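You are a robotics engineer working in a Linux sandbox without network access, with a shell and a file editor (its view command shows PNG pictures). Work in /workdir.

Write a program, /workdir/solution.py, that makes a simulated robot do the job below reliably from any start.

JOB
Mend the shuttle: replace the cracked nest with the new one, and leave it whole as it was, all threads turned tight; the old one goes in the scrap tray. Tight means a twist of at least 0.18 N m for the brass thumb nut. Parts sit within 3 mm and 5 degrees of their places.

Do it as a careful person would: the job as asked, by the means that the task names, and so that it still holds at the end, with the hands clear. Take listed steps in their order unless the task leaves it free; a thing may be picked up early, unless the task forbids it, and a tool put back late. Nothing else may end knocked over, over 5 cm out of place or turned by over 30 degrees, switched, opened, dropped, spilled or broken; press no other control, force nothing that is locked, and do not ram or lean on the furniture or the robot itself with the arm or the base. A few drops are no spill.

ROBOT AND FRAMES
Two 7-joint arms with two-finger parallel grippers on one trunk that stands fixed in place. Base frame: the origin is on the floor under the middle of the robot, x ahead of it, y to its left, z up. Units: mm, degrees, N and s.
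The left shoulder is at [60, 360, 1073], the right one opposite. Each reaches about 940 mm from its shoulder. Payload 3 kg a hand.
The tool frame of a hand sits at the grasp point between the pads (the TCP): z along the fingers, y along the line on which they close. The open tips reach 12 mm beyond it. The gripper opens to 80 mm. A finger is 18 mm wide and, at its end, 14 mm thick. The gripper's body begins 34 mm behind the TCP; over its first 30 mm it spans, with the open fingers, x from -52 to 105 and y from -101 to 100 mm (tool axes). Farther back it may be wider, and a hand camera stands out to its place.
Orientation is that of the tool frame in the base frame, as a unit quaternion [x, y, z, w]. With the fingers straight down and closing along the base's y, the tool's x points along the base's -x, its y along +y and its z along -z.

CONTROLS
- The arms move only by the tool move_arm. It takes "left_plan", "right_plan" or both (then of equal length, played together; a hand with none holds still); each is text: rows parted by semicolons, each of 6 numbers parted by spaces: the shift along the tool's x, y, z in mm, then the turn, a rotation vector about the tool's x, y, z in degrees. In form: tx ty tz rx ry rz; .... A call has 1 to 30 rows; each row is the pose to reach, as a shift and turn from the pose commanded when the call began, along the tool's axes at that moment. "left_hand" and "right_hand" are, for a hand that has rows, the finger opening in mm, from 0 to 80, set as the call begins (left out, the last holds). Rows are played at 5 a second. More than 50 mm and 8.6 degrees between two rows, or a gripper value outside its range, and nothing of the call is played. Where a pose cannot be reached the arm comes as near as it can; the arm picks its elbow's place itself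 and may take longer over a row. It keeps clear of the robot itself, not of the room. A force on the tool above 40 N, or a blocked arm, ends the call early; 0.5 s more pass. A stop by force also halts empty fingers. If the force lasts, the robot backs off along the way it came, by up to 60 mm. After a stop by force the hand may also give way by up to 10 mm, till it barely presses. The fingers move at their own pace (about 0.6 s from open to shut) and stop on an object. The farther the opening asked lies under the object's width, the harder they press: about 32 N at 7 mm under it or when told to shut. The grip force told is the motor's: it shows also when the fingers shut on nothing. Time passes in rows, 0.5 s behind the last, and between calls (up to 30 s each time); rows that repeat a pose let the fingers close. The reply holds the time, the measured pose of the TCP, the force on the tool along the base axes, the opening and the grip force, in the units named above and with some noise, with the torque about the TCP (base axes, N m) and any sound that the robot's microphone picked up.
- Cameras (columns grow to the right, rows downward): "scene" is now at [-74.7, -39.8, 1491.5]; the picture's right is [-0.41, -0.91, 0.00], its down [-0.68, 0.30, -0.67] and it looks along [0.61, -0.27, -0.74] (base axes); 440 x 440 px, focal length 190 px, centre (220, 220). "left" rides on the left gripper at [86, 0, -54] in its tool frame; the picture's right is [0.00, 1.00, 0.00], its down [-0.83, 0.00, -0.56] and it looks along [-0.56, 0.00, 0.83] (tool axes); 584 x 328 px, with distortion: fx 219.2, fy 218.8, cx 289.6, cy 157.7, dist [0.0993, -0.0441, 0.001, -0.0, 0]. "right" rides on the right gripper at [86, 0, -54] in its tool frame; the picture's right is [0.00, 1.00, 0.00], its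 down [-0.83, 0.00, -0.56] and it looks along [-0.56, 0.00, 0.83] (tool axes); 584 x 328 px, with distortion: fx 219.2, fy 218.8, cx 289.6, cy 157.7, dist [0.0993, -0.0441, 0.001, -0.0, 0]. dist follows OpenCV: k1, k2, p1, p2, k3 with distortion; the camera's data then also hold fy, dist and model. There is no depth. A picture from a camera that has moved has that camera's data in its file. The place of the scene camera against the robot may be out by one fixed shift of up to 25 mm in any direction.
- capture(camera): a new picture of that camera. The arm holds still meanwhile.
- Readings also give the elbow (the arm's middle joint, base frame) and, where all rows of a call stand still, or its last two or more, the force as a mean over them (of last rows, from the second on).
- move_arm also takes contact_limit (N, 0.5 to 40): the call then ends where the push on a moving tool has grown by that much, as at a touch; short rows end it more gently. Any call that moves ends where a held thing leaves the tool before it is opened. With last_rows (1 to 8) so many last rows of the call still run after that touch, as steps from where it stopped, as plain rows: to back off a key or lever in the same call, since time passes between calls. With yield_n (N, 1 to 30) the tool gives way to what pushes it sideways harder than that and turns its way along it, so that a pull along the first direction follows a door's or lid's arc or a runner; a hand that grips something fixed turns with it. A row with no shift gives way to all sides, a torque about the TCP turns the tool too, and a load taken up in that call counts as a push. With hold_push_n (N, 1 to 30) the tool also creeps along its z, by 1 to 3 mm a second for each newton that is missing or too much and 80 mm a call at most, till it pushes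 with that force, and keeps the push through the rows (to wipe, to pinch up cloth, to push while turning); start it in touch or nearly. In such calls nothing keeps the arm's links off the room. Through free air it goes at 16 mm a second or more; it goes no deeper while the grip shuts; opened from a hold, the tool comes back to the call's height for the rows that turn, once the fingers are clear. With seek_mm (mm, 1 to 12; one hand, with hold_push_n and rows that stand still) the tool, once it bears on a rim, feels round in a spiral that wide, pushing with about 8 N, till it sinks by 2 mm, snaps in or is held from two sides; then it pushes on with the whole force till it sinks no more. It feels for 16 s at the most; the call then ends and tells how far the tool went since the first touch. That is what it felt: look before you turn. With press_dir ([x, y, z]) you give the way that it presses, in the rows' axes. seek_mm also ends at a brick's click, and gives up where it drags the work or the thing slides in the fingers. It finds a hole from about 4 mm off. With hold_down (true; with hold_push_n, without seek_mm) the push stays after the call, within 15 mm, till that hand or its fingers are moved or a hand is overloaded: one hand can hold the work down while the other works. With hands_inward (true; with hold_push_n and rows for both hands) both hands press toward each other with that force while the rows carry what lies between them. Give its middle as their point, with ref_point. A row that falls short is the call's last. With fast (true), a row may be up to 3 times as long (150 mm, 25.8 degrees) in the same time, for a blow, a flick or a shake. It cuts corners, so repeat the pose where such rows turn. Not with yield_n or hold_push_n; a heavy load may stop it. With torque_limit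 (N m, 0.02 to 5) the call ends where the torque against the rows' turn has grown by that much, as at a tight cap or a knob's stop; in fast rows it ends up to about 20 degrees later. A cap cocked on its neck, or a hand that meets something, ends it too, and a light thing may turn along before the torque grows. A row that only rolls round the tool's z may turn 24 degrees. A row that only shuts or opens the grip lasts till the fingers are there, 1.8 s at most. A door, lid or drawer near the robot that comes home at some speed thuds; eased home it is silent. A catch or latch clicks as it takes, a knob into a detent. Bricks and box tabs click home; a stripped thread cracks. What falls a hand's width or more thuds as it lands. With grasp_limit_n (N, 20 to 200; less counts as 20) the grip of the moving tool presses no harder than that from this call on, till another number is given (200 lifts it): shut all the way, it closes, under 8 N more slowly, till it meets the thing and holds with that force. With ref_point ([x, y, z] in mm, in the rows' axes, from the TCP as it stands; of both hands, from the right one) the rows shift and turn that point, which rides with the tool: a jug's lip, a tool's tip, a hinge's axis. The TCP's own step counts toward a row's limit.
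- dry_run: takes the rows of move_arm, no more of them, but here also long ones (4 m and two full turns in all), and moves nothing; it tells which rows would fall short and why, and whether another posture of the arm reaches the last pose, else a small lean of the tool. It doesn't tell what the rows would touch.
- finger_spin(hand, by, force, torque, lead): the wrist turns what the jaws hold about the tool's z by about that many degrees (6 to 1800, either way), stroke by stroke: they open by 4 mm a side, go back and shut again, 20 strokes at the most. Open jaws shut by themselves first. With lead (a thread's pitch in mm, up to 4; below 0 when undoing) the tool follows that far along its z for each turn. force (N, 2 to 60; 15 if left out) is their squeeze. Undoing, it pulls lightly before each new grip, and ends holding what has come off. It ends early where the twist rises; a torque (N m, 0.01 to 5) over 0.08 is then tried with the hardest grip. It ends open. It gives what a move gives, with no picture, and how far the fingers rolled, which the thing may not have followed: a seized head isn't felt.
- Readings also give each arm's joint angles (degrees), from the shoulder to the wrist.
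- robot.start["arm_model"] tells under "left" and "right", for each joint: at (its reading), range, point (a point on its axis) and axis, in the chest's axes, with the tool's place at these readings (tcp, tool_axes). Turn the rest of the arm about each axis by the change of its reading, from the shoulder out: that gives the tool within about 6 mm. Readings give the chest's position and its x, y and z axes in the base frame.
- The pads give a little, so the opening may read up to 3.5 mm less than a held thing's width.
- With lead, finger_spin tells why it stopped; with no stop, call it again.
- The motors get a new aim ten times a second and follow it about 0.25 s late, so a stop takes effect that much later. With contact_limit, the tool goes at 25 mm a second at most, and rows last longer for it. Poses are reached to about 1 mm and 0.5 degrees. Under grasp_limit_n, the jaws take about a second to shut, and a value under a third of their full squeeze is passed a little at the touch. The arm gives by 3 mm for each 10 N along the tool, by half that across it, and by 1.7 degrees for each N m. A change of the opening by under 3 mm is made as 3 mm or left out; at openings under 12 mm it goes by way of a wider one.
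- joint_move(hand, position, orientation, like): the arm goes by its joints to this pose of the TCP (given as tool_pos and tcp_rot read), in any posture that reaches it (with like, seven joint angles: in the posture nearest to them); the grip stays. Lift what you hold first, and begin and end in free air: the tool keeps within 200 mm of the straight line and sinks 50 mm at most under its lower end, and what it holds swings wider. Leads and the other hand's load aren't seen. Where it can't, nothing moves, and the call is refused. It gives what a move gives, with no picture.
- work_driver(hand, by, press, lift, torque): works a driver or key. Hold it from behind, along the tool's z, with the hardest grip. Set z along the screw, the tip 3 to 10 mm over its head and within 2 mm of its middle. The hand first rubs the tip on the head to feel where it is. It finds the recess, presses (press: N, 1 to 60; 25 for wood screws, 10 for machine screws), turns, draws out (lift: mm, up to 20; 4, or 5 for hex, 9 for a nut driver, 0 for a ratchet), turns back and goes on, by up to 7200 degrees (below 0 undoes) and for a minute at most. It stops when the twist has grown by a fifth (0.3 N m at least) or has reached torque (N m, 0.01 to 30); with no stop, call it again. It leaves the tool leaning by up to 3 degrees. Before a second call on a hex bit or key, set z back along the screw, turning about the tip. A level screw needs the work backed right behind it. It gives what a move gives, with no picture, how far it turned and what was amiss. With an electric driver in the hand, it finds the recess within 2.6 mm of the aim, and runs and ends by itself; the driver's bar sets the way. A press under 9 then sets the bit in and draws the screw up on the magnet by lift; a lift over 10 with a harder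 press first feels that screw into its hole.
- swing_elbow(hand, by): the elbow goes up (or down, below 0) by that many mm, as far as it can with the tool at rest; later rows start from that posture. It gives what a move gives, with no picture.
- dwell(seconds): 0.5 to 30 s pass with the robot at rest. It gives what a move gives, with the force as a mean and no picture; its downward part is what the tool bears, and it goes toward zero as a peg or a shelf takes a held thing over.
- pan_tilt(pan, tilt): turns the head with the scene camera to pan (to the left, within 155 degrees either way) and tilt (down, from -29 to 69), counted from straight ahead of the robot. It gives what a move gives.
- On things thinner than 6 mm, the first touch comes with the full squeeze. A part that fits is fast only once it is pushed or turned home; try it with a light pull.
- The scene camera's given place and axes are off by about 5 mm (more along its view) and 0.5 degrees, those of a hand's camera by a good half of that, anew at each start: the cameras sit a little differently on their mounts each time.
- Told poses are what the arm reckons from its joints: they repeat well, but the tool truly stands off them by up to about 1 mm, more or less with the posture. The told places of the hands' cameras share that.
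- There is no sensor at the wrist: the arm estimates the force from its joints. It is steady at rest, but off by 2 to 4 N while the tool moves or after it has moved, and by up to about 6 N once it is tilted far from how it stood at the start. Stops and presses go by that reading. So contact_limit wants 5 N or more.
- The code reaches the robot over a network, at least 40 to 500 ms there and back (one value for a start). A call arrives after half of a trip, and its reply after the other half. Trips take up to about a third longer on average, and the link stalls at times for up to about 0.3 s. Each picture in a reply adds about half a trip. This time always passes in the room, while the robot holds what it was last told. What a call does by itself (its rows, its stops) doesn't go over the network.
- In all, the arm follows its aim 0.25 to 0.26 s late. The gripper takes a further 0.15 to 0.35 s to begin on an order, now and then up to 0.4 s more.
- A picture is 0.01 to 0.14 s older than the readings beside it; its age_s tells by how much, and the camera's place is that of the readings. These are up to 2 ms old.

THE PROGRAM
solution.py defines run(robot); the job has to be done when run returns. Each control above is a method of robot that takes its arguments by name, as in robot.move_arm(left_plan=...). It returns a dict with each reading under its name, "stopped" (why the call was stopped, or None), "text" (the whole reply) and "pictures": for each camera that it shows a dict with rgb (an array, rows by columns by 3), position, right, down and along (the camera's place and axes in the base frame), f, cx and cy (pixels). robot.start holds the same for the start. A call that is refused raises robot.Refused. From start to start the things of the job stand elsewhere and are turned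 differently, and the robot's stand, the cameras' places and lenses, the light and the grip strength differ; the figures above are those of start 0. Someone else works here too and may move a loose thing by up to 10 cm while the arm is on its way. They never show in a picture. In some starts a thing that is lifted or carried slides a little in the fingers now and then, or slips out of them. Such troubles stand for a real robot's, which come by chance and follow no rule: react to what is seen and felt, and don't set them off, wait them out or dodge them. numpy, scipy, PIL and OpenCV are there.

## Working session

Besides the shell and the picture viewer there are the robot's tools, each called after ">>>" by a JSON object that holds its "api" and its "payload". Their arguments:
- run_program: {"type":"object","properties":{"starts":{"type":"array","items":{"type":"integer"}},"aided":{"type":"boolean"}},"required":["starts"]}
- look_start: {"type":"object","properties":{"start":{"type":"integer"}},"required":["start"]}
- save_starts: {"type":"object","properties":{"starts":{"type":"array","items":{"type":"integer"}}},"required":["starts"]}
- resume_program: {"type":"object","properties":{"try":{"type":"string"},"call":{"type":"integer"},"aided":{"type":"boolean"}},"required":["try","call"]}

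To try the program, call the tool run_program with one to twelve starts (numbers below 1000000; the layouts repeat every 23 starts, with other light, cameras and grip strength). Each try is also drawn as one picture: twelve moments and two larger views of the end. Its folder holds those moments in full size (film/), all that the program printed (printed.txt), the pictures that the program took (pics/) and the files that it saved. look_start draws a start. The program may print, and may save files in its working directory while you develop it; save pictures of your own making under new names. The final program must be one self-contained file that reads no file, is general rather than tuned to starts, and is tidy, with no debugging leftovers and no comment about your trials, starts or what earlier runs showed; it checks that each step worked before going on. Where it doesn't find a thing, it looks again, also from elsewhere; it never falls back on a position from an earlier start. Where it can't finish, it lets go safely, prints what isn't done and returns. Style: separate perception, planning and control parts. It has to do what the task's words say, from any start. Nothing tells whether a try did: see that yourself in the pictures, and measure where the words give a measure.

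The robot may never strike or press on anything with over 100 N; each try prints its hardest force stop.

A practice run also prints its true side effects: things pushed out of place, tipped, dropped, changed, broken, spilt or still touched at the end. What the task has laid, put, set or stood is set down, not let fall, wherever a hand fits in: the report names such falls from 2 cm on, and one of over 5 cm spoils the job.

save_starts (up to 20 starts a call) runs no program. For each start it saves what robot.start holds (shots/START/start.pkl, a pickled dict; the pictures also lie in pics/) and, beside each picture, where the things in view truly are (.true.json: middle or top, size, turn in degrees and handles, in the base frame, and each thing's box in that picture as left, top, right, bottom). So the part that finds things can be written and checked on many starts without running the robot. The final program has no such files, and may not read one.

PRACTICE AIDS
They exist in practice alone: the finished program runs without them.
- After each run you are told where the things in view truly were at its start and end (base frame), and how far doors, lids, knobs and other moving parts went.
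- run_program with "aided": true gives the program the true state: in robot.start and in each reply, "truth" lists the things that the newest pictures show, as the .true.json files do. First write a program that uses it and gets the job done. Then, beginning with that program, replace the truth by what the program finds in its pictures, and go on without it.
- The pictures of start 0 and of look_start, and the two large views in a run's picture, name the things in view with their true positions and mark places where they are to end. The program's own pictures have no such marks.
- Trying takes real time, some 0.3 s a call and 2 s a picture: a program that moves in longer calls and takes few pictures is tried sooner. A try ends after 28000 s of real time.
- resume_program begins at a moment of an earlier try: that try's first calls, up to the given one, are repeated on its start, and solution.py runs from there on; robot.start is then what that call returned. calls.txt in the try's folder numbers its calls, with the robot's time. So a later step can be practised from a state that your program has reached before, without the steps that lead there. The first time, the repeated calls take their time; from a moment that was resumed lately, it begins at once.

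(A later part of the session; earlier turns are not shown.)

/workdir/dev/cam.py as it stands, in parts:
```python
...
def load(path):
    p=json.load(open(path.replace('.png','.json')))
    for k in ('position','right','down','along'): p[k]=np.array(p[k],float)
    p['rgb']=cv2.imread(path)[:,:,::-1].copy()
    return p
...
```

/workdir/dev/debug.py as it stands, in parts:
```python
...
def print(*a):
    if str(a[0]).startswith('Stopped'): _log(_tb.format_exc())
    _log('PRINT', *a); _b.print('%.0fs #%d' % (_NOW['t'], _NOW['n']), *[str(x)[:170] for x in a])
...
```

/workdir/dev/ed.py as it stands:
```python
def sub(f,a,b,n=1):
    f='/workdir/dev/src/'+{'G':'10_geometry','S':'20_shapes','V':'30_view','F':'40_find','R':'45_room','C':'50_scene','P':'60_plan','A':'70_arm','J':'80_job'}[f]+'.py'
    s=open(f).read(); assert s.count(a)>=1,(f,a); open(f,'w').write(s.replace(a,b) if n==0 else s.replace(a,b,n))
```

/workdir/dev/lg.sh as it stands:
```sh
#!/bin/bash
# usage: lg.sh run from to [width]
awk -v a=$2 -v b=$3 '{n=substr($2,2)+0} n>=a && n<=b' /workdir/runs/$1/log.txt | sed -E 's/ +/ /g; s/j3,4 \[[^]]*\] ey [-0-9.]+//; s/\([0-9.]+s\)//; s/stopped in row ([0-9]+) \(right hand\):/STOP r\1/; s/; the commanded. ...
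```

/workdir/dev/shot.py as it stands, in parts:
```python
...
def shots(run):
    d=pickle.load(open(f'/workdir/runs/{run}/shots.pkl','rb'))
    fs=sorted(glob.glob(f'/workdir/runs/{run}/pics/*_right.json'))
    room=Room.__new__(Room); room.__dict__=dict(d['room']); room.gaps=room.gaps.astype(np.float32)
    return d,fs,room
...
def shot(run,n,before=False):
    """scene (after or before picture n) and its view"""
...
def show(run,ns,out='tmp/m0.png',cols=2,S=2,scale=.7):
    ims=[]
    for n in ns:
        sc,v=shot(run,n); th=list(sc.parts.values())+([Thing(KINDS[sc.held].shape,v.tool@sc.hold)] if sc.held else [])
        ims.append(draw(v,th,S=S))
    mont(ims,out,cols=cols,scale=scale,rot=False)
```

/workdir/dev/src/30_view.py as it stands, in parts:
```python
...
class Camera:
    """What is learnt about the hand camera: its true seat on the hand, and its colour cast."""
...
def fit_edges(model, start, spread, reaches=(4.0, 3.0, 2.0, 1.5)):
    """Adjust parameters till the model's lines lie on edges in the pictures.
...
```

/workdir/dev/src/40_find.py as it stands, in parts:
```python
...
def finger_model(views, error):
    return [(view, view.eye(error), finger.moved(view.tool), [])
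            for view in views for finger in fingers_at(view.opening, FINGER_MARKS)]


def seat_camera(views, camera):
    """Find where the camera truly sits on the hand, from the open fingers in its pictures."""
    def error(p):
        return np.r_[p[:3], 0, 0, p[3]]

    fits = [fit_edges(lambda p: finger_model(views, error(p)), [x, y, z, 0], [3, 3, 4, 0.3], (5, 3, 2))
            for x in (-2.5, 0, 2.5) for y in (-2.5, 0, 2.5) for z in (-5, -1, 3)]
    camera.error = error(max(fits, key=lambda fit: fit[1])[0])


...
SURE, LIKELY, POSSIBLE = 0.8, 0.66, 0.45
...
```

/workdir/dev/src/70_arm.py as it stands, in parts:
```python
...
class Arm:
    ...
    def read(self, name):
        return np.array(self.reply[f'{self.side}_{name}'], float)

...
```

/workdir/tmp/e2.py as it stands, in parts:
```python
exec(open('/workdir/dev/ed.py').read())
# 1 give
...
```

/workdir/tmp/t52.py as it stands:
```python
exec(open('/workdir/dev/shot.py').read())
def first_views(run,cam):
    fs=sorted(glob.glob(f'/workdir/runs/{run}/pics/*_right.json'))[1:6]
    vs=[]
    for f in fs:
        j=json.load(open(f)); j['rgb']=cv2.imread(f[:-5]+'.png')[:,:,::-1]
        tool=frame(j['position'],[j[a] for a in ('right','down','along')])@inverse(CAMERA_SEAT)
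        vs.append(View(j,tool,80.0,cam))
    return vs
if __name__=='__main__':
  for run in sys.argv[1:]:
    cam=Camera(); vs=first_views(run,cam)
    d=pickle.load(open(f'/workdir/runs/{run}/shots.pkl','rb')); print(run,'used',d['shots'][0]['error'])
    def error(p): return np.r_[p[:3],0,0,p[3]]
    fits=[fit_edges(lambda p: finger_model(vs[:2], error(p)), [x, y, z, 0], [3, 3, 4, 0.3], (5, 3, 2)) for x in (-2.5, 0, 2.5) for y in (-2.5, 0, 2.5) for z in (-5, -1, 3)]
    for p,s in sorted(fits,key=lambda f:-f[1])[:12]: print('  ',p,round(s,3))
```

```bash
cd /workdir && nproc; cat > tmp/t53.py <<'E'
exec(open('/workdir/tmp/t52.py').read().split("if __name__")[0])
from multiprocessing import Pool
def error(p): return np.r_[p[:3],0,0,p[3]]
def one(run):
    cv2.setNumThreads(1)
    try:
        cam=Camera(); vs=first_views(run,cam)
        d=pickle.load(open(f'/workdir/runs/{run}/shots.pkl','rb')); used=d['shots'][0]['error']
    except Exception as e: return None
    t=time.process_time()
    fits=[fit_edges(lambda p: finger_model(vs[:2], error(p)), [x, y, z, 0], [3, 3, 4, 0.3], (5, 3, 2)) for x in (-2.5, 0, 2.5) for y in (-2.5, 0, 2.5) for z in (-5, -1, 3)]
    t=time.process_time()-t
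    fits.sort(key=lambda f:-f[1]); p,s=fits[0]
    n=sum(np.linalg.norm(q-p)<1 for q,_ in fits); second=max(b for q,b in fits if np.linalg.norm(q-p)>1.5)
    return run,used,p,s,n,second,t
runs={}
for r in sorted(glob.glob('/workdir/runs/*/shots.pkl')):
    r=r.split('/')[-2]
    if not r.startswith('034'): runs[r.split('_')[1]]=r
with Pool(4) as P:
    for o in P.imap(one,runs.values()):
        if o: print(o[0],o[1],o[2],'%.2f n%d 2nd %.2f %.1fs'%o[3:])
E
OMP_NUM_THREADS=1 OPENBLAS_NUM_THREADS=1 python tmp/t53.py
```

```text
2
031_start0 [ 0.19 -1.51 -4.83 -0.42 -0.02 -0.03] [-0.04 -0.73 -5.04 -0.2 ] 0.89 n6 2nd 0.56 0.3s
031_start11 [-1.55  3.16 -2.5  -0.21 -0.21  0.29] [-2.16  3.46 -2.76  0.09] 0.91 n3 2nd 0.63 0.4s
028_start15 [ 0.72  1.5  -4.12 -0.15  0.05  0.09] [ 0.78  1.74 -4.24  0.05] 0.95 n6 2nd 0.66 0.3s
028_start4 [-1.81  2.57  0.86 -0.02 -0.12 -0.04] [-2.17  2.6   0.85 -0.17] 0.92 n3 2nd 0.62 0.3s
028_start9 [-0.27  1.89 -1.36 -0.06  0.38  0.28] [ 0.56  2.   -1.43  0.37] 0.93 n6 2nd 0.64 0.3s
029_start10 [-0.62  1.98 -5.14 -0.07 -0.13  0.1 ] [-0.98  2.13 -5.11  0.01] 0.93 n4 2nd 0.65 0.3s
028_start17 [ 2.18  2.61  2.73 -0.12  0.22 -0.13] [ 2.69  2.8   2.66 -0.03] 0.93 n3 2nd 0.64 0.3s
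031_start5 [-1.15  2.75  1.57 -0.07  0.14 -0.1 ] [-0.87  2.87  1.58 -0.09] 0.96 n3 2nd 0.61 0.3s
028_start1 [-1.28  1.1  -0.44 -0.29  0.44  0.12] [-0.39  1.63 -0.55  0.13] 0.95 n5 2nd 0.63 0.2s
029_start2 [-2.92  3.62  1.16 -0.26  0.25 -0.13] [-2.37  4.03  0.91 -0.05] 0.96 n3 2nd 0.64 0.2s
028_start3 [-0.16 -1.94 -2.92 -0.37  0.01  0.16] [-0.16 -1.31 -3.21  0.14] 0.94 n6 2nd 0.62 0.2s
031_start6 [ 2.58  2.78 -1.92  0.09  0.03  0.02] [ 2.61  2.66 -1.77 -0.01] 0.91 n5 2nd 0.62 0.2s
029_start7 [ 0.94  2.43 -0.5  -0.43 -0.14 -0.09] [ 0.62  3.16 -0.73 -0.18] 0.90 n2 2nd 0.59 0.3s
028_start12 [-0.61 -1.39 -0.55 -0.09  0.09  0.19] [-0.44 -1.22 -0.62  0.18] 0.95 n4 2nd 0.60 0.3s
029_start13 [ 0.5   0.29  1.44 -0.19  0.26  0.21] [1.01 0.63 1.39 0.18] 0.93 n4 2nd 0.70 0.3s
025_start14 [-1.67  0.86  0.56 -0.66  0.15 -0.17] [-1.35  1.98  0.11 -0.13] 0.93 n4 2nd 0.59 0.3s
031_start16 [-1.74  1.92 -1.64 -0.21  0.22 -0.04] [-1.3   2.27 -1.82 -0.02] 0.87 n6 2nd 0.59 0.3s
025_start18 [-0.66  1.03 -0.37 -0.41  0.35 -0.15] [ 0.16  1.72 -0.7  -0.03] 0.91 n4 2nd 0.64 0.2s
031_start19 [-2.35 -0.44 -0.09 -0.19 -0.   -0.2 ] [-2.43 -0.13 -0.23 -0.28] 0.94 n7 2nd 0.60 0.2s
025_start8 [ 0.29  0.63  2.98 -0.19  0.15  0.06] [0.6  0.99 2.96 0.07] 0.95 n4 2nd 0.60 0.2s
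028_start23 [ 0.67 -0.91  2.52 -0.15  0.23 -0.49] [ 1.25 -0.68  2.34 -0.33] 0.93 n4 2nd 0.57 0.2s
026_start24 [-1.8  -0.07  1.3  -0.17  0.4  -0.14] [-0.91  0.18  1.07 -0.02] 0.93 n7 2nd 0.64 0.2s
026_start25 [-0.54 -1.01  1.73 -0.37  0.45  0.03] [ 0.48 -0.41  1.45  0.23] 0.92 n4 2nd 0.70 0.3s
027_start26 [-0.47  2.69  2.17  0.22  0.09  0.04] [-0.28  2.31  2.22  0.04] 0.95 n4 2nd 0.66 0.3s
027_start28 [-1.04  0.39 -2.06  0.12 -0.05 -0.05] [-1.23  0.24 -1.91 -0.18] 0.93 n5 2nd 0.63 0.3s
027_start29 [-4.28 -1.33 -5.41 -0.04  0.33 -0.03] [-3.51 -1.22 -5.35  0.04] 0.93 n2 2nd 0.58 0.3s
027_start31 [-0.6   2.14  3.42 -0.02  0.09 -0.26] [-0.45  2.15  3.39 -0.28] 0.91 n3 2nd 0.62 0.3s
027_start32 [-1.4  -1.07 -2.03 -0.14  0.3  -0.01] [-0.76 -0.76 -2.05  0.03] 0.95 n7 2nd 0.59 0.3s
032_start100 [-1.62  1.32  1.84 -0.4   0.26  0.27] [-1.19  2.04  1.69  0.2 ] 0.93 n5 2nd 0.66 0.3s
032_start101 [-2.87  0.87  5.32 -0.18  0.1  -0.32] [-2.49  1.14  5.16 -0.14] 0.90 n1 2nd 0.59 0.3s
032_start102 [-1.31 -0.35  0.84 -0.14  0.04  0.08] [-1.25 -0.1   0.8   0.06] 0.93 n10 2nd 0.66 0.3s
032_start103 [ 0.47 -0.02  3.16  0.09 -0.02 -0.06] [ 0.5  -0.16  3.17  0.02] 0.95 n4 2nd 0.64 0.3s
033_start104 [ 0.16  1.    2.61 -0.31 -0.12  0.01] [-0.12  1.53  2.52 -0.03] 0.92 n4 2nd 0.66 0.3s
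032_start105 [ 4.14  0.32 -3.57 -0.23 -0.12 -0.02] [ 3.83  0.72 -3.77 -0.08] 0.95 n3 2nd 0.60 0.4s
032_start106 [ 0.19  2.23 -0.26 -0.27  0.67 -0.24] [ 1.72  2.71 -0.49  0.  ] 0.92 n4 2nd 0.61 0.4s
033_start107 [-0.36  0.45  4.74 -0.33  0.3  -0.08] [ 0.27  0.97  4.49 -0.04] 0.91 n3 2nd 0.63 0.3s
032_start108 [ 2.99  1.37  0.38 -0.12 -0.07 -0.13] [ 2.87  1.55  0.19 -0.14] 0.92 n3 2nd 0.60 0.3s
033_start109 [-1.42  0.48 -1.02 -0.11  0.21 -0.3 ] [-0.91  0.66 -1.11 -0.18] 0.92 n5 2nd 0.60 0.3s
032_start110 [-1.08  0.06 -0.45 -0.14  0.14 -0.34] [-0.77  0.33 -0.55 -0.3 ] 0.93 n6 2nd 0.60 0.4s
032_start111 [-0.28  3.55  1.99 -0.32  0.34 -0.29] [ 0.46  4.05  1.75 -0.19] 0.95 n3 2nd 0.69 0.4s
035_start115 [ 0.11 -1.    2.5   0.18  0.01 -0.05] [ 0.11 -1.26  2.63 -0.04] 0.91 n6 2nd 0.60 0.3s
035_start116 [ 0.07  0.5   1.84 -0.13  0.18  0.08] [0.36 0.73 1.82 0.02] 0.96 n5 2nd 0.58 0.4s
035_start117 [-0.95 -1.22  5.48 -0.06  0.33  0.24] [-0.25 -1.1   5.4   0.29] 0.91 n3 2nd 0.55 0.3s
035_start118 [-3.27  1.82  5.87  0.03  0.28  0.06] [-2.69  1.77  5.85  0.12] 0.94 n2 2nd 0.56 0.3s
035_start119 [ 0.19  3.53 -1.96 -0.14  0.21 -0.  ] [ 0.67  3.77 -2.    0.07] 0.95 n3 2nd 0.68 0.2s
035_start120 [-0.06  1.28 -3.73  0.1   0.25  0.4 ] [ 0.49  1.12 -3.67  0.45] 0.93 n3 2nd 0.66 0.4s
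035_start121 [-0.37 -0.26 -0.01  0.24  0.    0.04] [-0.33 -0.62  0.19  0.06] 0.93 n4 2nd 0.61 0.4s
035_start122 [ 1.35  1.03 -0.26 -0.04  0.09  0.27] [ 1.46  1.15 -0.27  0.19] 0.94 n4 2nd 0.60 0.3s
035_start123 [-0.97  3.24  2.63  0.04  0.45  0.16] [-0.04  3.2   2.68  0.21] 0.92 n4 2nd 0.61 0.4s
035_start124 [ 3.4   0.42 -1.9   0.   -0.04  0.31] [ 3.17  0.55 -1.74  0.11] 0.93 n3 2nd 0.65 0.3s
035_start130 [-1.36 -1.4  -4.07 -0.47  0.04 -0.11] [-1.28 -0.55 -4.44 -0.15] 0.94 n4 2nd 0.62 0.3s
035_start132 [-2.94  1.06 -4.66 -0.47 -0.13 -0.14] [-3.24  1.85 -5.09 -0.17] 0.96 n3 2nd 0.64 0.3s
036_start125 [ 0.94  2.7  -1.24 -0.27  0.34  0.07] [ 1.71  3.18 -1.41  0.18] 0.94 n3 2nd 0.60 0.3s
036_start126 [ 1.11  3.12  4.9   0.07 -0.02  0.12] [1.06 2.98 4.88 0.1 ] 0.93 n1 2nd 0.65 0.3s
036_start127 [-4.77 -3.74  3.51  0.02  0.13 -0.37] [-4.47 -3.87  3.37 -0.34] 0.57 n1 2nd 0.56 0.3s
036_start128 [ 1.72 -1.13  3.24 -0.37 -0.11  0.41] [ 1.39 -0.57  2.94  0.28] 0.90 n3 2nd 0.61 0.3s
036_start129 [-0.3   2.94  2.28 -0.08  0.33 -0.19] [ 0.43  3.09  2.23 -0.05] 0.92 n4 2nd 0.63 0.4s
036_start131 [ 1.82  0.5  -3.17 -0.31  0.03 -0.1 ] [ 1.8   0.97 -3.36 -0.19] 0.87 n6 2nd 0.63 0.4s
036_start133 [ 0.72 -0.03 -1.18  0.03  0.26 -0.02] [ 1.32 -0.03 -1.12  0.06] 0.93 n2 2nd 0.60 0.3s
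036_start134 [-1.18  0.09 -1.27 -0.15  0.17 -0.07] [-0.86  0.37 -1.4  -0.13] 0.95 n6 2nd 0.62 0.3s
036_start139 [ 0.16 -1.71  3.75 -0.22  0.02  0.04] [ 0.18 -1.37  3.52 -0.02] 0.92 n4 2nd 0.59 0.3s
036_start142 [ 0.63  3.47  2.92 -0.04 -0.1   0.01] [ 0.37  3.54  2.96 -0.05] 0.89 n2 2nd 0.59 0.2s
036_start153 [ 2.04  1.04 -1.65 -0.26  0.49  0.03] [ 3.14  1.41 -1.93  0.15] 0.93 n4 2nd 0.61 0.2s
036_start155 [ 0.52  0.21 -1.55 -0.35  0.17 -0.17] [ 0.85  0.82 -1.77 -0.15] 0.95 n4 2nd 0.61 0.2s
```

```bash
cd /workdir && cat dev/ed.py; cat > tmp/e1.py <<'E'
exec(open('/workdir/dev/ed.py').read())
sub('F','''    """Find where the camera truly sits on the hand, from the open fingers in its pictures."""
    def error(p):
        return np.r_[p[:3], 0, 0, p[3]]

    fits = [fit_edges(lambda p: finger_model(views, error(p)), [x, y, z, 0], [3, 3, 4, 0.3], (5, 3, 2))
            for x in (-2.5, 0, 2.5) for y in (-2.5, 0, 2.5) for z in (-5, -1, 3)]
    camera.error = error(max(fits, key=lambda fit: fit[1])[0])
''','''    """Find where the camera truly sits on the hand, from the open fingers in its pictures; False if unsure."""
    def error(p):
        return np.r_[p[:3], 0, 0, p[3]]

    best = 0.0
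    for guess in sorted(itertools.product(range(-8, 9, 2), range(-8, 9, 2), range(-12, 13, 3)), key=np.linalg.norm):
        fit, share = fit_edges(lambda p: finger_model(views, error(p)), [*guess, 0], [3, 3, 4, 0.3], (5, 3, 2))
        if share > best:
            camera.error, best = error(fit), share
        if share > SURE:
            return True
    return False
''')
E
python tmp/e1.py; dev/lg.sh 036_start139 147 206 210
```

```text
def sub(f,a,b,n=1):
    f='/workdir/dev/src/'+{'G':'10_geometry','S':'20_shapes','V':'30_view','F':'40_find','R':'45_room','C':'50_scene','P':'60_plan','A':'70_arm','J':'80_job'}[f]+'.py'
    s=open(f).read(); assert s.count(a)>=1,(f,a); open(f,'w').write(s.replace(a,b) if n==0 else s.replace(a,b,n))
 301.5 #147 m1 hand=0.0 -> [ 808.7 -340.9 831.5] [69.8 0.1 -0.1] w 0.0 g 29.9 F [0.2, -2.0, -0.4] Tz 0.08  
 301.5 #147 PRINT Trouble: the new nest slipped out of the fingers
 301.5 #147 BACK_OFF
 302.9 #148 m1 hand=12.0 -> [ 808.7 -340.9 831.5] [69.8 0.1 -0.1] w 11.9 g 0.1 F [0.2, -1.9, -0.3] Tz 0.1  
 302.9 #148 HUNT new nest
 305.8 #149 m10 hand=80.0 -> [ 756.3 -341.3 870. ] [-0.2 -0.2 -0.1] w 79.9 g 0.0 F [-0.3, -1.0, -1.3] Tz -0.1  
 305.8 #150 . anywhere green 0.64 [ 816.1 -357.3 731.8] h39.3 t0.0 
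 305.8 #150 . observe  ERR second nut [-0.9 1.6 -0.2] 
 305.8 #150 . anywhere green 0.64 [ 816.1 -357.3 731.8] h39.3 t0.0 
 305.8 #150 . anywhere green 0.68 [ 771.3 -358.1 771.6] h-56.6 t66.8 
 305.8 #150 EXAMINE new nest
 311.1 #151 m2 -> [ 767.3 -358.5 850.1] [-0.1 0.2 -0.1] w 79.9 g 0.0 F [1.3, -0.3, -0.1] Tz 0.03  
 311.1 #152 . anywhere green 0.69 [ 816.7 -356.9 731.8] h39.2 t0.0 
 311.1 #152 . observe  ERR second nut [-0.9 1.6 -0.2] 
 315.3 #153 m8 -> [ 768.9 -361.3 850.3] [55. 0.1 -0.1] w 79.9 g 0.1 F [-1.1, -1.0, 0.3] Tz -0.04  
 315.3 #154 . anywhere green 0.65 [ 816.8 -357.3 731.8] h38.9 t0.0 
 315.3 #154 . observe orange 0.95, brass 0.92, brass 0.97  ERR second nut [-0.4 1.3 -0.2] 
 321.1 #155 m15 -> [ 769. -355.2 850. ] [-55.2 -0.5 0.1] w 79.9 g 0.1 F [1.9, -2.1, -0.2] Tz -0.04  
 321.1 #156 . anywhere green 0.65 [ 813.6 -357.9 731.8] h38.8 t0.0 
 321.1 #156 . observe  ERR second nut [-0.4 1.3 -0.2] 
 321.1 #156 . anywhere green 0.64 [ 816.5 -357.4 731.8] h39.0 t0.0 
 321.1 #156 . anywhere green 0.90 [ 813.4 -356.5 738. ] h38.9 t19.0 
 321.1 #156 . identify new nest [ 813.4 -356.5 738. ] h38.9 t19.0 
 321.1 #156 FIT new nest
 321.1 #156 PICK_UP new nest
 321.1 #156 . grasp new nest [ 813.4 -356.5 750. ] [ 35.5 -9.4 -19.3] off [ 2. -3.9 11.2] op 57 
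 331.2 #157 joint -> [ 769.2 -355.2 849.6] [-55. -0.3 -0. ] w 79.9 g 0.0 F [1.6, -1.2, -1.7] Tz -0.09  
 335.2 #158 m16 hand=57.0 -> [ 812.9 -356.9 805.1] [ 35.7 -9.5 -19.4] w 56.9 g 0.2 F [1.0, -0.6, -1.7] Tz -0.18  
 335.2 #159 . observe green 0.91, brass 0.96  ERR second nut [-0.5 1.3 -0.2] 
 335.2 #159 . grasp new nest [ 813.7 -356.3 750. ] [ 35.6 -9.4 -19.3] off [ 2. -3.9 11.2] op 57 
 338.0 #160 m1 hand=57.0 -> [ 814.1 -355.9 805.2] [ 35.7 -9.5 -19.4] w 56.9 g 0.0 F [1.1, -0.5, -1.1] Tz -0.21  
 341.0 #161 m2 contact_limit=8 -> [ 813.4 -356.2 750.5] [ 35.7 -9.5 -19.3] w 56.9 g 0.1 F [0.9, -1.2, -0.4] Tz 0.11  
 341.0 #162 . anywhere green 0.51 [ 827.7 -379.8 740. ] h15.8 t90.0 
 341.0 #162 . observe green 0.50  ERR second nut [-0.5 1.3 -0.2] ERR new nest [-5.3 7.7 -2. ] 
 344.5 #163 m2 hand=0.0 -> [ 813.5 -356.2 750.2] [ 35.5 -9.4 -19.3] w 24.8 g 39.8 F [0.1, -0.6, 0.9] Tz 0.01  
 347.5 #164 m2 contact_limit=15 -> [ 813.4 -356.3 805.5] [ 35.7 -9.5 -19.3] w 24.8 g 40.4 F [0.2, -0.3, -2.0] Tz -0.08  
 347.5 #165 . in_hand 0.44 [-6.4 0.2 22.9] axis [ 13.7 0.1 -55.6] 
 347.5 #165 . observe brass 0.97  ERR second nut [-0.5 1.3 -0.2] ERR new nest [ 0.4 -0.2 -3.1] 
 349.8 #166 m1 -> [ 813.4 -356.2 809.4] [ 35.7 -9.5 -19.3] w 24.8 g 40.1 F [0.2, -0.1, -3.0] Tz -0.12  
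 352.9 #167 m11 -> [ 766.6 -245.3 813.5] [ 90. -10. -0.2] w 24.8 g 40.3 F [1.3, 0.3, -1.1] Tz 0.07  
 352.9 #168 . in_hand 0.45 [ 2.5 0. 19.1] axis [-10.3 0.1 -56.4] 
 352.9 #168 . observe shuttle 0.88 [ 769.9 -244.9 719.8] h90.1 t0.0, orange 0.94, brass 0.90, brass 0.96  ERR new nest [ 0.4 0.6 -2.9] 
 355.8 #169 m4 -> [ 766. -244.8 796.2] [ 90.1 -10. -0.2] w 24.8 g 40.2 F [1.5, 0.9, -0.7] Tz -0.02  
 355.8 #170 . in_hand 0.46 [ 0. 0.1 12.1] axis [ -9.8 -0. -56.5] 
 355.8 #170 . observe shuttle 0.80 [ 769.7 -244.9 719.7] h90.1 t0.0, orange 0.85, brass 0.92, brass 0.96  ERR new nest [ 0.7 0.2 -3.3] 
 358.0 #171 m1 -> [ 766. -244.9 793.4] [ 90.1 -10.5 0.4] w 24.8 g 40.3 F [-0.4, 0.7, -1.0] Tz -0.11  
 359.0 #172 m1 -> [ 766. -244.9 793.4] [ 90.2 -10.4 0.3] w 24.8 g 39.8 F [-0.3, 0.7, -1.0] Tz -0.11  
 360.0 #173 m1 -> [ 766.1 -244.7 794. ] [90.1 -9.9 -0.2] w 24.8 g 39.8 F [0.2, 0.8, -0.8] Tz -0.07  
 361.1 #174 m1 -> [ 766.1 -244.8 794.1] [ 90.1 -10. -0.2] w 24.8 g 40.4 F [0.3, 0.8, -0.9] Tz -0.07  
 362.4 #175 m16 contact_limit=6 -> [ 766.5 -244.8 792.3] [ 90. -10.2 -0.2] w 24.5 g 39.8 F [1.1, 0.5, -0.1] Tz 0.03  STOP r1 the force on the tool changed by as much as was asked
 362.4 #175 . touch_down 37.3 
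 362.4 #175 SEEK
 379.8 #176 m2 hold_push_n=8 seek_mm=4 -> [ 763. -240.9 790.3] [ 89.6 -10.1 0.2] w 24.1 g 40.4 F [-2.7, -1.4, 9.1] Tz -0.09  the right tool went since the first touch: [-3.0, 3.8, -1.4]
 381.0 #177 m16 contact_limit=6 -> [ 763. -241.1 789.9] [ 89.6 -10.2 -0. ] w 23.8 g 40.2 F [0.1, 0.0, 0.8] Tz 0.08  STOP r1 the force on the tool changed by as much as was asked
 381.0 #177 . touch_down 34.9 
 381.0 #177 PRINT Trouble: the new nest does not go down over the studs
 381.0 #177 BACK_OFF
 383.1 #178 m6 contact_limit=12 -> [ 762.4 -240.3 802.2] [ 89.6 -10.2 -0. ] w 23.8 g 39.4 F [1.1, -0.9, -1.8] Tz 0.11  
 383.1 #178 SET_ASIDE
 383.1 #178 SET_DOWN
 384.2 #179 m1 -> [ 761.7 -240.4 814.6] [ 89.6 -10.1 -0.1] w 23.8 g 40.3 F [1.5, -0.7, -0.7] Tz 0.0  
 387.6 #180 m13 -> [ 634.1 -365.1 791.3] [ 89.7 -10.2 -0. ] w 23.8 g 40.0 F [2.1, 0.2, -2.6] Tz -0.04  
 387.6 #181 . in_hand 0.41 [ 1.3 -0.2 13.2] axis [-11.3 -0. -56.2] 
 387.6 #181 . observe  ERR new nest [ 2.8 0.3 -4. ] 
 389.7 #182 m1 -> [ 634.1 -365.1 791.4] [ 89.6 -10.2 -0. ] w 23.8 g 40.1 F [2.1, 0.2, -2.6] Tz -0.04  
 392.6 #183 m16 contact_limit=6 -> [ 634.3 -364.9 748.6] [ 89.8 -10.1 -0. ] w 23.8 g 39.6 F [-0.2, -2.9, -1.0] Tz 0.01  STOP r3 the force on the tool changed by as much as was asked
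 392.6 #183 . touch_down 5.4 
 394.0 #184 m1 hand=35.8 -> [ 634.2 -364.9 748.6] [ 89.8 -10.1 -0. ] w 36.0 g 0.2 F [-0.4, -2.5, -1.1] Tz -0.03  
 397.1 #185 m2 contact_limit=15 -> [ 634. -365.8 803.4] [ 89.8 -10.1 -0. ] w 36.0 g 0.1 F [-1.0, -0.6, -0.5] Tz -0.1  
 397.1 #186 . anywhere green 0.90 [ 638. -365.3 740. ] h89.0 t90.0 
 397.1 #186 . observe orange 0.90, green 0.46, brass 0.91, brass 0.93  ERR second nut [ 0.2 2. -0.2] 
 397.1 #186 FIT new nest
 397.1 #186 PICK_UP new nest
 397.1 #186 . grasp None 
 397.1 #186 . grasp None 
 397.1 #186 . grasp new nest [ 638.4 -341.4 743. ] [89. 40. 0.] off [16.5 0. 17.7] op 34 
 416.4 #187 m8 hand=34.0 -> [ 638.6 -341.4 798.6] [89. 39.4 -0.2] w 32.8 g 0.0 F [0.8, -1.5, -0.8] Tz 0.12  
 416.4 #188 . observe green 0.94, brass 0.94  ERR second nut [ 0.2 2. -0.2] 
 416.4 #188 . grasp None 
 416.4 #188 . grasp None 
 416.4 #188 . grasp new nest [ 638.2 -341.3 743. ] [89.1 40. 0. ] off [16.5 0. 17.7] op 34 
 433.2 #189 m1 hand=34.0 -> [ 638.6 -341.8 798.6] [88.6 40. 0.3] w 32.8 g 0.1 F [1.0, -1.2, -0.9] Tz 0.09  
 436.2 #190 m2 contact_limit=8 -> [ 638.1 -341.6 742.8] [89.3 39.9 -0.2] w 32.8 g 0.1 F [2.2, -0.6, -0.2] Tz 0.01  
 436.2 #191 . observe green 0.93  ERR second nut [ 0.2 2. -0.2] 
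 438.5 #192 m2 hand=0.0 -> [ 638.1 -341.7 743. ] [89.3 40. -0.1] w 23.8 g 39.6 F [2.1, -0.4, -0.3] Tz 0.03  
 441.5 #193 m2 contact_limit=15 -> [ 637.6 -341.7 797.5] [89.3 39.9 -0.1] w 23.8 g 40.2 F [-0.1, -0.1, -4.4] Tz 0.11  
 441.5 #194 . in_hand 0.94 [16.6 -0.1 16.9] axis [ -0. -57.3 0.1] 
 441.5 #194 . observe  ERR second nut [ 0.2 2. -0.2] 
 441.5 #194 SET_ASIDE
 441.5 #194 SET_DOWN
 444.2 #195 joint -> [ 637.7 -342. 797.7] [89.3 39.9 -0.2] w 23.8 g 40.1 F [0.5, -0.1, -3.1] Tz 0.11  
 449.1 #196 m20 -> [ 639.1 -362.3 837.4] [168.4 -38.4 0.2] w 23.8 g 40.1 F [0.3, 0.9, -1.8] Tz -0.03  
 450.7 #197 m4 -> [ 640.9 -365.2 844.2] [179.8 -50.1 0. ] w 23.8 g 40.0 F [0.7, 0.1, -2.6] Tz -0.01  
 450.7 #198 . in_hand 0.89 [16.6 0. 16.2] axis [ 0.3 -57.3 0.2] 
 450.7 #198 . observe  ERR second nut [ 0.2 2. -0.2] 
 452.8 #199 m1 -> [ 639.9 -365.2 842.7] [179.9 -50.9 0.1] w 23.8 g 40.3 F [1.3, 0.4, -2.3] Tz 0.05  
 456.3 #200 m16 contact_limit=6 -> [ 640.6 -365.7 796.5] [179.9 -51. 0.6] w 23.8 g 39.9 F [0.3, 1.4, -0.5] Tz 0.17  STOP r6 the force on the tool changed by as much as was asked
 456.3 #200 . touch_down 1.4 
 457.7 #201 m1 hand=35.8 -> [ 640.6 -365.7 796.5] [179.9 -51. 0.6] w 36.0 g 0.1 F [0.2, 1.4, -0.4] Tz 0.15  
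 460.7 #202 m2 contact_limit=15 -> [ 640.1 -365.2 851.3] [179.9 -51. 0.6] w 36.0 g 0.0 F [1.6, -0.4, -0.5] Tz 0.06  
 460.7 #203 . observe green 0.91  ERR second nut [ 0.2 2. -0.2] 
 460.7 #203 PICK_UP new nest
 460.7 #203 . grasp None 
 460.7 #203 . grasp new nest [ 635.5 -365.3 811. ] [-90.3 -30. 0. ] off [19.5 0. 33.8] op 57 
 460.7 #203 PRINT Trouble: there is no clear way for the hand
 460.7 #203 BACK_OFF
 460.7 #203 FIT new nest
 460.7 #203 PICK_UP new nest
 460.7 #203 . grasp None 
 460.7 #203 . grasp new nest [ 635.5 -365.3 811. ] [-90.3 -30. 0. ] off [19.5 0. 33.8] op 57 
 460.7 #203 PRINT Trouble: there is no clear way for the hand
 460.7 #203 BACK_OFF
 460.7 #203 FIT new nest
 460.7 #203 PICK_UP new nest
 460.7 #203 . grasp None 
 460.7 #203 . grasp new nest [ 635.5 -365.3 811. ] [-90.3 -30. 0. ] off [19.5 0. 33.8] op 57 
 460.7 #203 PRINT Trouble: there is no clear way for the hand
 460.7 #203 BACK_OFF
 460.7 #203 WITHDRAW
 460.7 #203 BACK_OFF
 460.7 #203 BACK_OFF
 460.7 #203 BACK_OFF
 482.6 #204 joint -> [ 640.9 -365.3 851.4] [179.9 -51. 0.6] w 36.0 g 0.1 F [0.0, -0.8, -1.4] Tz 0.11  
 487.5 #205 m20 hand=80.0 -> [ 640.7 -231.4 956.1] [ 55.8 -15.7 0.3] w 79.9 g 0.0 F [0.4, 0.0, -1.1] Tz 0.08  
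 490.3 #206 m10 -> [ 639.4 -170. 1003.4] [ 0.1 -0. -0. ] w 79.9 g 0.0 F [1.0, -0.6, -1.9] Tz 0.14  
 490.3 #206 PRINT Not done: the new nest is not on the shuttle; the first nut is not tight on the new nest; the second nut is not tight on the new nest
```

>>> {"api": "save_starts", "payload": {"starts": [1012,1013,1014,1015,1016,1017,1018,1019,1020,1021,1022,1023,1024,1025,1026,1027,1028,1029,1030,1031]}}

```text
shots/1012: start.pkl, pics/000_scene.true.json, pics/000_right.true.json, pics/000_left.true.json
shots/1013: start.pkl, pics/000_scene.true.json, pics/000_right.true.json, pics/000_left.true.json
shots/1014: start.pkl, pics/000_scene.true.json, pics/000_right.true.json, pics/000_left.true.json
shots/1015: start.pkl, pics/000_scene.true.json, pics/000_right.true.json, pics/000_left.true.json
shots/1016: start.pkl, pics/000_scene.true.json, pics/000_right.true.json, pics/000_left.true.json
shots/1017: start.pkl, pics/000_scene.true.json, pics/000_right.true.json, pics/000_left.true.json
shots/1018: start.pkl, pics/000_scene.true.json, pics/000_right.true.json, pics/000_left.true.json
shots/1019: start.pkl, pics/000_scene.true.json, pics/000_right.true.json, pics/000_left.true.json
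shots/1020: start.pkl, pics/000_scene.true.json, pics/000_right.true.json, pics/000_left.true.json
shots/1021: start.pkl, pics/000_scene.true.json, pics/000_right.true.json, pics/000_left.true.json
shots/1022: start.pkl, pics/000_scene.true.json, pics/000_right.true.json, pics/000_left.true.json
shots/1023: start.pkl, pics/000_scene.true.json, pics/000_right.true.json, pics/000_left.true.json
shots/1024: start.pkl, pics/000_scene.true.json, pics/000_right.true.json, pics/000_left.true.json
shots/1025: start.pkl, pics/000_scene.true.json, pics/000_right.true.json, pics/000_left.true.json
shots/1026: start.pkl, pics/000_scene.true.json, pics/000_right.true.json, pics/000_left.true.json
shots/1027: start.pkl, pics/000_scene.true.json, pics/000_right.true.json, pics/000_left.true.json
shots/1028: start.pkl, pics/000_scene.true.json, pics/000_right.true.json, pics/000_left.true.json
shots/1029: start.pkl, pics/000_scene.true.json, pics/000_right.true.json, pics/000_left.true.json
shots/1030: start.pkl, pics/000_scene.true.json, pics/000_right.true.json, pics/000_left.true.json
shots/1031: start.pkl, pics/000_scene.true.json, pics/000_right.true.json, pics/000_left.true.json
```

```bash
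cd /workdir && dev/lg.sh 036_start131 134 188 210 | grep -v "observe *$"; cat dev/src/10_geometry.py | sed -n 1,140p
```

```text
 301.4 #134 m1 hand=0.0 -> [ 728. -108.2 851. ] [44.5 10.2 0.1] w 0.0 g 29.4 F [-0.3, -0.3, -1.3] Tz 0.04  
 301.4 #134 PRINT Trouble: the old nest slipped out of the fingers
 301.4 #134 BACK_OFF
 302.9 #135 m1 hand=12.0 -> [ 728. -108.2 851.1] [44.5 10.2 0.1] w 12.1 g 0.0 F [-0.3, -0.3, -1.3] Tz 0.04  
 302.9 #135 HUNT old nest
 305.6 #136 m8 hand=80.0 -> [ 675.6 -108.2 871.8] [-0. 0.3 0.1] w 79.6 g 0.0 F [0.4, -2.7, -0.6] Tz -0.04  
 305.6 #137 . anywhere olive 0.82 [743.4 -67.7 741.3] h36.0 t90.0 
 305.6 #137 . observe orange 0.85, brass 0.87, brass 0.91  
 305.6 #137 . anywhere olive 0.82 [743.4 -67.7 741.3] h36.0 t90.0 
 305.6 #137 . anywhere olive 0.83 [743.3 -67.8 741.8] h36.0 t90.6 
 305.6 #137 EXAMINE old nest
 311.7 #138 m3 -> [717.7 -67.6 850.8] [0.1 0.2 0.1] w 79.6 g 0.0 F [-2.9, -0.3, -2.5] Tz 0.05  
 311.7 #139 . anywhere olive 0.83 [743.4 -67.8 741.3] h35.8 t90.0 
 311.7 #139 . observe orange 0.96, brass 0.91  
 316.4 #140 m8 -> [729.3 -88.4 851.4] [54.9 -0.1 0.3] w 79.6 g 0.0 F [0.2, -1.3, -0.9] Tz -0.09  
 316.4 #141 . anywhere olive 0.82 [743.5 -68.3 741.3] h35.9 t90.0 
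 316.4 #141 . observe orange 0.96  
 322.3 #142 m15 -> [729.5 -47.5 851.7] [-55.1 0. 0.2] w 79.6 g 0.1 F [-2.2, -0.7, -0.7] Tz -0.03  
 322.3 #143 . anywhere olive 0.87 [743.4 -67.7 741.3] h35.7 t90.0 
 322.3 #143 . observe orange 0.98, brass 0.89, brass 0.88  ERR first nut [0.9 1.6 1. ] 
 322.3 #143 . anywhere olive 0.83 [743.6 -67.9 741.3] h35.8 t90.0 
 322.3 #143 . identify old nest [743.6 -67.9 741.3] h35.8 t90.0 
 322.3 #143 SCRAP old nest
 322.3 #143 PICK_UP old nest
 322.3 #143 . grasp old nest [772.8 -46.8 764.3] [21.8 -0. -0. ] off [36. 0. 23.] op 46 
 334.5 #144 m11 hand=46.0 -> [773. -46.7 819.6] [22. -0.2 -0.2] w 45.8 g 0.1 F [-1.4, -1.0, -2.3] Tz -0.07  
 334.5 #145 . anywhere olive 0.78 [742.5 -68.3 741.3] h35.7 t90.0 
 334.5 #145 . observe orange 0.89, olive 0.80  ERR first nut [0.9 1.6 1. ] ERR old nest [0.5 0.2 1.3] 
 334.5 #145 . grasp None 
 334.5 #145 . grasp None 
 334.5 #145 . grasp None 
 334.5 #145 . grasp None 
 334.5 #145 PUSH_FREE old nest
 334.5 #145 PRINT Trouble: there seems to be no room to grasp the old nest
 334.5 #145 BACK_OFF
 334.5 #145 HUNT old nest
 367.0 #146 m4 hand=80.0 -> [690.9 -67.7 871.5] [-0.2 -0.1 -0.1] w 79.6 g 0.0 F [0.7, -2.5, -1.5] Tz -0.11  
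 367.0 #147 . anywhere olive 0.85 [743.4 -67.6 741.3] h36.0 t90.0 
 367.0 #147 . observe orange 0.93, brass 0.89, brass 0.91  ERR first nut [1. 1.4 1. ] 
 367.0 #147 . anywhere olive 0.85 [743.4 -67.6 741.3] h36.0 t90.0 
 367.0 #147 . anywhere olive 0.77 [739.9 -68. 744.8] h40.8 t91.3 
 367.0 #147 EXAMINE old nest
 373.4 #148 m2 -> [717.6 -67.5 850.6] [-0.1 0.1 0. ] w 79.6 g 0.2 F [-0.5, -1.7, -0.2] Tz 0.01  
 373.4 #149 . anywhere olive 0.84 [743.5 -67.7 741.3] h35.7 t90.0 
 373.4 #149 . observe orange 0.95, brass 0.89  ERR first nut [1. 1.4 1. ] 
 378.0 #150 m8 -> [729.3 -88.5 850.8] [55. 0.3 -0. ] w 79.6 g 0.1 F [-0.7, -1.9, -0.2] Tz -0.11  
 378.0 #151 . anywhere olive 0.82 [743.4 -68.4 741.3] h35.8 t90.0 
 378.0 #151 . observe orange 0.96  ERR first nut [1. 1.4 1. ] 
 383.8 #152 m15 -> [729. -46.3 851.8] [-55.2 -0.1 -0.1] w 79.6 g 0.0 F [-1.1, -1.4, -0.8] Tz -0.09  
 383.8 #153 . anywhere olive 0.87 [743.7 -67.7 741.3] h36.0 t90.0 
 383.8 #153 . observe orange 0.98, brass 0.89, brass 0.88  ERR first nut [1.4 1. 1. ] 
 383.8 #153 . anywhere olive 0.83 [743.7 -67.8 741.3] h35.7 t90.0 
 383.8 #153 . identify old nest [743.7 -67.8 741.3] h35.7 t90.0 
 383.8 #153 SCRAP old nest
 383.8 #153 PICK_UP old nest
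 383.8 #153 . grasp old nest [773. -46.8 764.3] [21.7 -0. 0. ] off [36. 0. 23.] op 46 
 398.9 #154 m11 hand=46.0 -> [773.3 -47.3 819.8] [21.7 0.1 -0. ] w 45.8 g 0.0 F [-2.1, -1.5, -1.7] Tz -0.08  
 398.9 #155 . observe orange 0.92, olive 0.81  ERR first nut [1.4 1. 1. ] ERR old nest [ 0.6 -0. 1.3] 
 398.9 #155 . grasp old nest [772.8 -47. 764.3] [21.7 -0. 0. ] off [36. 0. 23.] op 46 
 406.7 #156 m1 hand=46.0 -> [772.9 -47.1 819.7] [21.8 0.1 -0. ] w 45.8 g 0.1 F [-2.3, -1.5, -2.5] Tz -0.04  
 410.1 #157 m2 contact_limit=8 -> [772.6 -46.9 764.2] [21.8 0.1 -0. ] w 45.8 g 0.0 F [-0.6, -1.8, -1.0] Tz -0.07  
 410.1 #158 . observe orange 0.89, olive 0.86  ERR first nut [1.4 1. 1. ] ERR old nest [0.6 0.1 1.3] 
 417.2 #159 m2 hand=0.0 -> [772.6 -46.9 764.4] [21.8 -0. -0. ] w 26.4 g 38.4 F [-0.5, -2.6, -1.1] Tz -0.08  
 418.4 #160 m1 hand=0.0 -> [772.6 -46.9 764.4] [21.8 -0. -0. ] w 26.4 g 37.8 F [-0.6, -2.5, -1.2] Tz -0.08  
 419.6 #161 m1 hand=0.0 -> [772.6 -46.9 764.4] [21.8 -0. -0. ] w 26.4 g 37.7 F [-0.6, -2.5, -1.0] Tz -0.09  
 420.7 #162 m1 hand=0.0 -> [772.6 -46.9 764.4] [21.8 -0. -0. ] w 26.4 g 38.5 F [-0.6, -2.5, -1.2] Tz -0.09  
 420.7 #162 PRINT Trouble: the fingers shut to 26 mm, not on something of 24 mm
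 420.7 #162 BACK_OFF
 422.3 #163 m1 hand=38.4 -> [772.6 -46.9 764.4] [21.8 -0. -0. ] w 38.5 g 0.0 F [-0.4, -2.3, -1.5] Tz -0.1  
 424.9 #164 m1 contact_limit=15 -> [772.3 -46.7 800.8] [21.8 -0. -0. ] w 38.5 g 0.1 F [-2.6, -1.4, -0.8] Tz 0.02  
 424.9 #164 SCRAP old nest
 424.9 #164 PICK_UP old nest
 424.9 #164 . grasp old nest [772.9 -47. 764.3] [21.6 -0. 0. ] off [36. 0. 23.] op 46 
 432.9 #165 m2 hand=46.0 -> [772.9 -46.7 819.1] [21.8 -0. -0. ] w 46.4 g 0.1 F [-0.4, -1.1, -1.3] Tz -0.09  
 432.9 #166 . observe orange 0.94, olive 0.89  ERR first nut [1.4 1. 1. ] ERR old nest [0.8 0.4 1.3] 
 432.9 #166 . grasp old nest [742.8 -60.6 760.3] [21.6 -0. 0. ] off [ 0. 0. 19.] op 41 
 435.9 #167 m2 hand=41.0 -> [743.3 -60.7 815.1] [21.3 -0. -0. ] w 40.5 g 0.0 F [-1.2, -3.5, -0.7] Tz -0.06  
 435.9 #168 . observe orange 0.91, olive 0.92  ERR first nut [1.4 1. 1. ] ERR old nest [0.1 0.4 1.3] 
 435.9 #168 . grasp old nest [742.1 -60.6 760.3] [21.7 -0. 0. ] off [ 0. 0. 19.] op 41 
 438.5 #169 m1 hand=41.0 -> [742.2 -60.3 815.1] [21.8 -0. -0. ] w 40.5 g 0.2 F [-0.1, -2.3, -0.7] Tz -0.13  
 441.7 #170 m2 contact_limit=8 -> [742.2 -60.7 760.8] [21.8 -0. -0. ] w 40.5 g 0.1 F [-1.3, -2.4, -0.4] Tz -0.12  
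 441.7 #171 . observe orange 0.84, olive 0.89  ERR first nut [1.4 1. 1. ] ERR old nest [0.1 0.3 1.3] 
 448.8 #172 m2 hand=0.0 -> [742.2 -60.9 760.8] [21.8 0. 0.1] w 26.6 g 38.5 F [-1.0, -2.4, -0.1] Tz -0.14  
 450.1 #173 m1 hand=0.0 -> [742.2 -60.8 760.8] [21.8 0. 0.1] w 26.6 g 38.6 F [-1.0, -2.4, -0.2] Tz -0.14  
 451.2 #174 m1 hand=0.0 -> [742.2 -60.8 760.8] [21.8 0. 0.1] w 26.6 g 37.7 F [-1.0, -2.3, -0.2] Tz -0.13  
 452.4 #175 m1 hand=0.0 -> [742.2 -60.8 760.8] [21.8 0. 0.1] w 26.6 g 38.3 F [-1.1, -2.4, -0.2] Tz -0.13  
 452.4 #175 PRINT Trouble: the fingers shut to 27 mm, not on something of 24 mm
 452.4 #175 BACK_OFF
 453.8 #176 m1 hand=38.6 -> [742.2 -60.9 760.8] [21.8 0. 0.1] w 38.5 g 0.0 F [-1.0, -2.4, -0.3] Tz -0.12  
 456.5 #177 m1 contact_limit=15 -> [742.2 -60.9 801.3] [21.8 0. 0.1] w 38.5 g 0.1 F [-0.4, -0.3, -1.3] Tz 0.0  
 456.5 #177 SCRAP old nest
 456.5 #177 PICK_UP old nest
 456.5 #177 . grasp old nest [742.1 -60.7 760.3] [21.8 -0. 0. ] off [ 0. 0. 19.] op 41 
 458.8 #178 m2 hand=41.0 -> [742.2 -60.9 815.3] [21.8 0. 0.1] w 41.6 g 0.0 F [-1.5, -2.0, -1.7] Tz -0.02  
 458.8 #179 . observe orange 0.88, olive 0.87  ERR first nut [1.4 1. 1. ] ERR old nest [ 0.5 -0.2 1.3] 
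 458.8 #179 . grasp old nest [742.5 -62.2 760.3] [ 21.8 -10. 0. ] off [ 3.3 0. 18.7] op 41 
 461.8 #180 m2 hand=41.0 -> [741.7 -61.9 815.8] [21.8 -9.9 0. ] w 41.6 g 0.0 F [-1.0, -1.1, -2.0] Tz -0.01  
 465.1 #181 m2 contact_limit=8 -> [742.7 -62.1 759.9] [21.8 -9.8 0. ] w 41.6 g 0.0 F [-1.3, -2.3, -1.0] Tz -0.12  
 465.1 #182 . observe orange 0.86, olive 0.87  ERR first nut [1.4 1. 1. ] ERR old nest [ 0. -0.1 1.3] 
 472.2 #183 m2 hand=0.0 -> [742.8 -62.2 760.1] [21.8 -9.9 0. ] w 26.6 g 37.8 F [-1.7, -1.0, -0.6] Tz -0.04  
 473.5 #184 m1 hand=0.0 -> [742.8 -62.2 760.1] [21.8 -9.9 0. ] w 26.6 g 38.2 F [-1.5, -0.9, -0.5] Tz -0.06  
 474.7 #185 m1 hand=0.0 -> [742.8 -62.2 760.1] [21.8 -9.9 0. ] w 26.6 g 38.3 F [-1.5, -0.9, -0.6] Tz -0.06  
 475.9 #186 m1 hand=0.0 -> [742.8 -62.2 760.1] [21.8 -9.9 0. ] w 26.6 g 38.4 F [-1.5, -1.0, -0.5] Tz -0.07  
 475.9 #186 PRINT Trouble: the fingers shut to 27 mm, not on something of 24 mm
 475.9 #186 BACK_OFF
 477.4 #187 m1 hand=38.6 -> [742.7 -62.4 760. ] [ 21.7 -10.2 -0.4] w 38.5 g 0.1 F [-1.6, -1.5, -0.7] Tz 0.0  
 480.1 #188 m1 contact_limit=15 -> [742.4 -62.4 800.6] [ 21.7 -10.2 -0.4] w 38.5 g 0.0 F [-1.5, -0.6, -2.2] Tz -0.13  
 480.1 #188 SCRAP old nest
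 480.1 #188 PICK_UP old nest
 480.1 #188 . grasp old nest [742. -62.1 760.3] [ 22. -10. 0.] off [ 3.3 0. 18.7] op 41 
import collections
import contextlib
import functools
import itertools

import cv2
import numpy as np
from scipy import ndimage
from scipy.spatial import ConvexHull
from scipy.spatial.transform import Rotation


class Trouble(Exception):
    """A step did not work out."""


# =============================================================================
# Geometry (mm and degrees; poses of things are 4 x 4 matrices)
# =============================================================================

def turn(axis, degrees):
    """The pose that turns about the x, y or z axis."""
    i, j = {'x': (1, 2), 'y': (2, 0), 'z': (0, 1)}[axis]
    c, s = np.cos(np.radians(degrees)), np.sin(np.radians(degrees))
    pose = np.eye(4)
    pose[[i, i, j, j], [i, j, i, j]] = c, -s, s, c
    return pose


def shift(x=0.0, y=0.0, z=0.0):
    pose = np.eye(4)
    pose[:3, 3] = x, y, z
    return pose


def nudge(change):
    """The pose of a shift (first three numbers) and a rotation vector (last three)."""
    pose = shift(*change[:3])
    pose[:3, :3] = cv2.Rodrigues(np.radians(np.asarray(change[3:6], float)))[0]
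    return pose


def inverse(pose):
    back = np.eye(4)
    back[:3, :3] = pose[:3, :3].T
    back[:3, 3] = -pose[:3, :3].T @ pose[:3, 3]
    return back


def carry(pose, points):
    return np.asarray(points, float) @ pose[:3, :3].T + pose[:3, 3]


def heading(vector):
    return np.degrees(np.arctan2(vector[1], vector[0]))


def tilt_of(pose):
    """The angle between a thing's own z axis and the vertical."""
    return np.degrees(np.arccos(np.clip(pose[2, 2], -1, 1)))


def ring(radius, z, x=0.0, y=0.0, count=24):
    a = np.linspace(0, 2 * np.pi, count + 1)
    return np.c_[x + radius * np.cos(a), y + radius * np.sin(a), np.full(count + 1, float(z))]


def oblong(xs, ys, z):
    return np.array([(xs[i], ys[j], z) for i, j in ((0, 0), (1, 0), (1, 1), (0, 1), (0, 0))], float)


def tool_pose(at, yaw=0.0, lean=0.0, roll=0.0):
    """The tool pointing down, turned about the vertical, then about its own y and x."""
    return shift(*at) @ turn('z', yaw) @ turn('y', 180 + lean) @ turn('x', roll)


def wrist_yaw(degrees):
    """The same yaw, counted so that it runs through the range of the wrist without a jump."""
    return (degrees + 135) % 360 - 135


def tool_angles(pose):
    """Yaw, lean and roll of a tool pose."""
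    yaw = wrist_yaw(heading(-pose[:, 0]))
    return np.array([yaw, np.degrees(np.arcsin(pose[2, 0].clip(-1, 1))), heading(-pose[2, 2:0:-1])])


def angle_between(a, b):
    return np.degrees(np.arccos(np.clip((np.trace(a[:3, :3].T @ b[:3, :3]) - 1) / 2, -1, 1)))


def distance(a, b):
    return np.linalg.norm(a[:3, 3] - b[:3, 3])


def apart(a, b):
    """The distance of two poses as seen from above."""
    return np.linalg.norm(a[:2, 3] - b[:2, 3])


def above(pose, height):
    return shift(z=height) @ pose


def spun(pose, degrees, axis):
    """The pose turned about the vertical through a point."""
    return shift(*axis) @ turn('z', degrees) @ shift(*-axis) @ pose


def squared(pose, direction):
    """The pose turned in place so that the nearest of its axes lies along a direction."""
    along = direction @ pose[:3, :3]
    nearest = np.abs(along).argmax()
    tip = Rotation.align_vectors([direction], [pose[:3, nearest] * np.sign(along[nearest])])[0]
    return frame(pose[:3, 3], tip.apply(pose[:3, :3].T))


def frame(at, axes):
    """The pose with its origin and its x, y and z axes as given."""
    pose = shift(*at)
    pose[:3, :3] = Rotation.from_matrix(np.transpose(axes)).as_matrix()
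    return pose


def glide(start, end, step=45.0, swing=8.0):
    """Evenly spaced tool poses from the start (left out) to the end."""
    a, b = (np.r_[pose[:3, 3], tool_angles(pose)] for pose in (start, end))
    count = int(np.ceil(max(np.linalg.norm(b[:3] - a[:3]) / step, np.abs(b - a)[3:].sum() / swing, 1)))
    return [tool_pose(c[:3], *c[3:]) for c in np.linspace(a, b, count + 1)[1:]]


class Solid:
    """A convex body, given by its corners."""

    def __init__(self, corners):
        self.corners = np.asarray(corners, float)
        self.planes = np.unique(ConvexHull(self.corners).equations.round(5), axis=0)

    @classmethod
    def box(cls, xs, ys, zs):
```

```bash
cd /workdir && cat > tmp/t54.py <<'E'
exec(open('/workdir/dev/shot.py').read())
d,fs,room=shots('036_start131')
ns=[s['n'] for s in d['shots'] if 135<=s['n']<=176]; print(ns)
show('036_start131',ns[2:3]+ns[-9:-4]+ns[-2:],cols=2,scale=.6)
E
python tmp/t54.py
```

```text
[137, 139, 141, 143, 145, 147, 149, 151, 153, 155, 158, 166, 168, 171]
```

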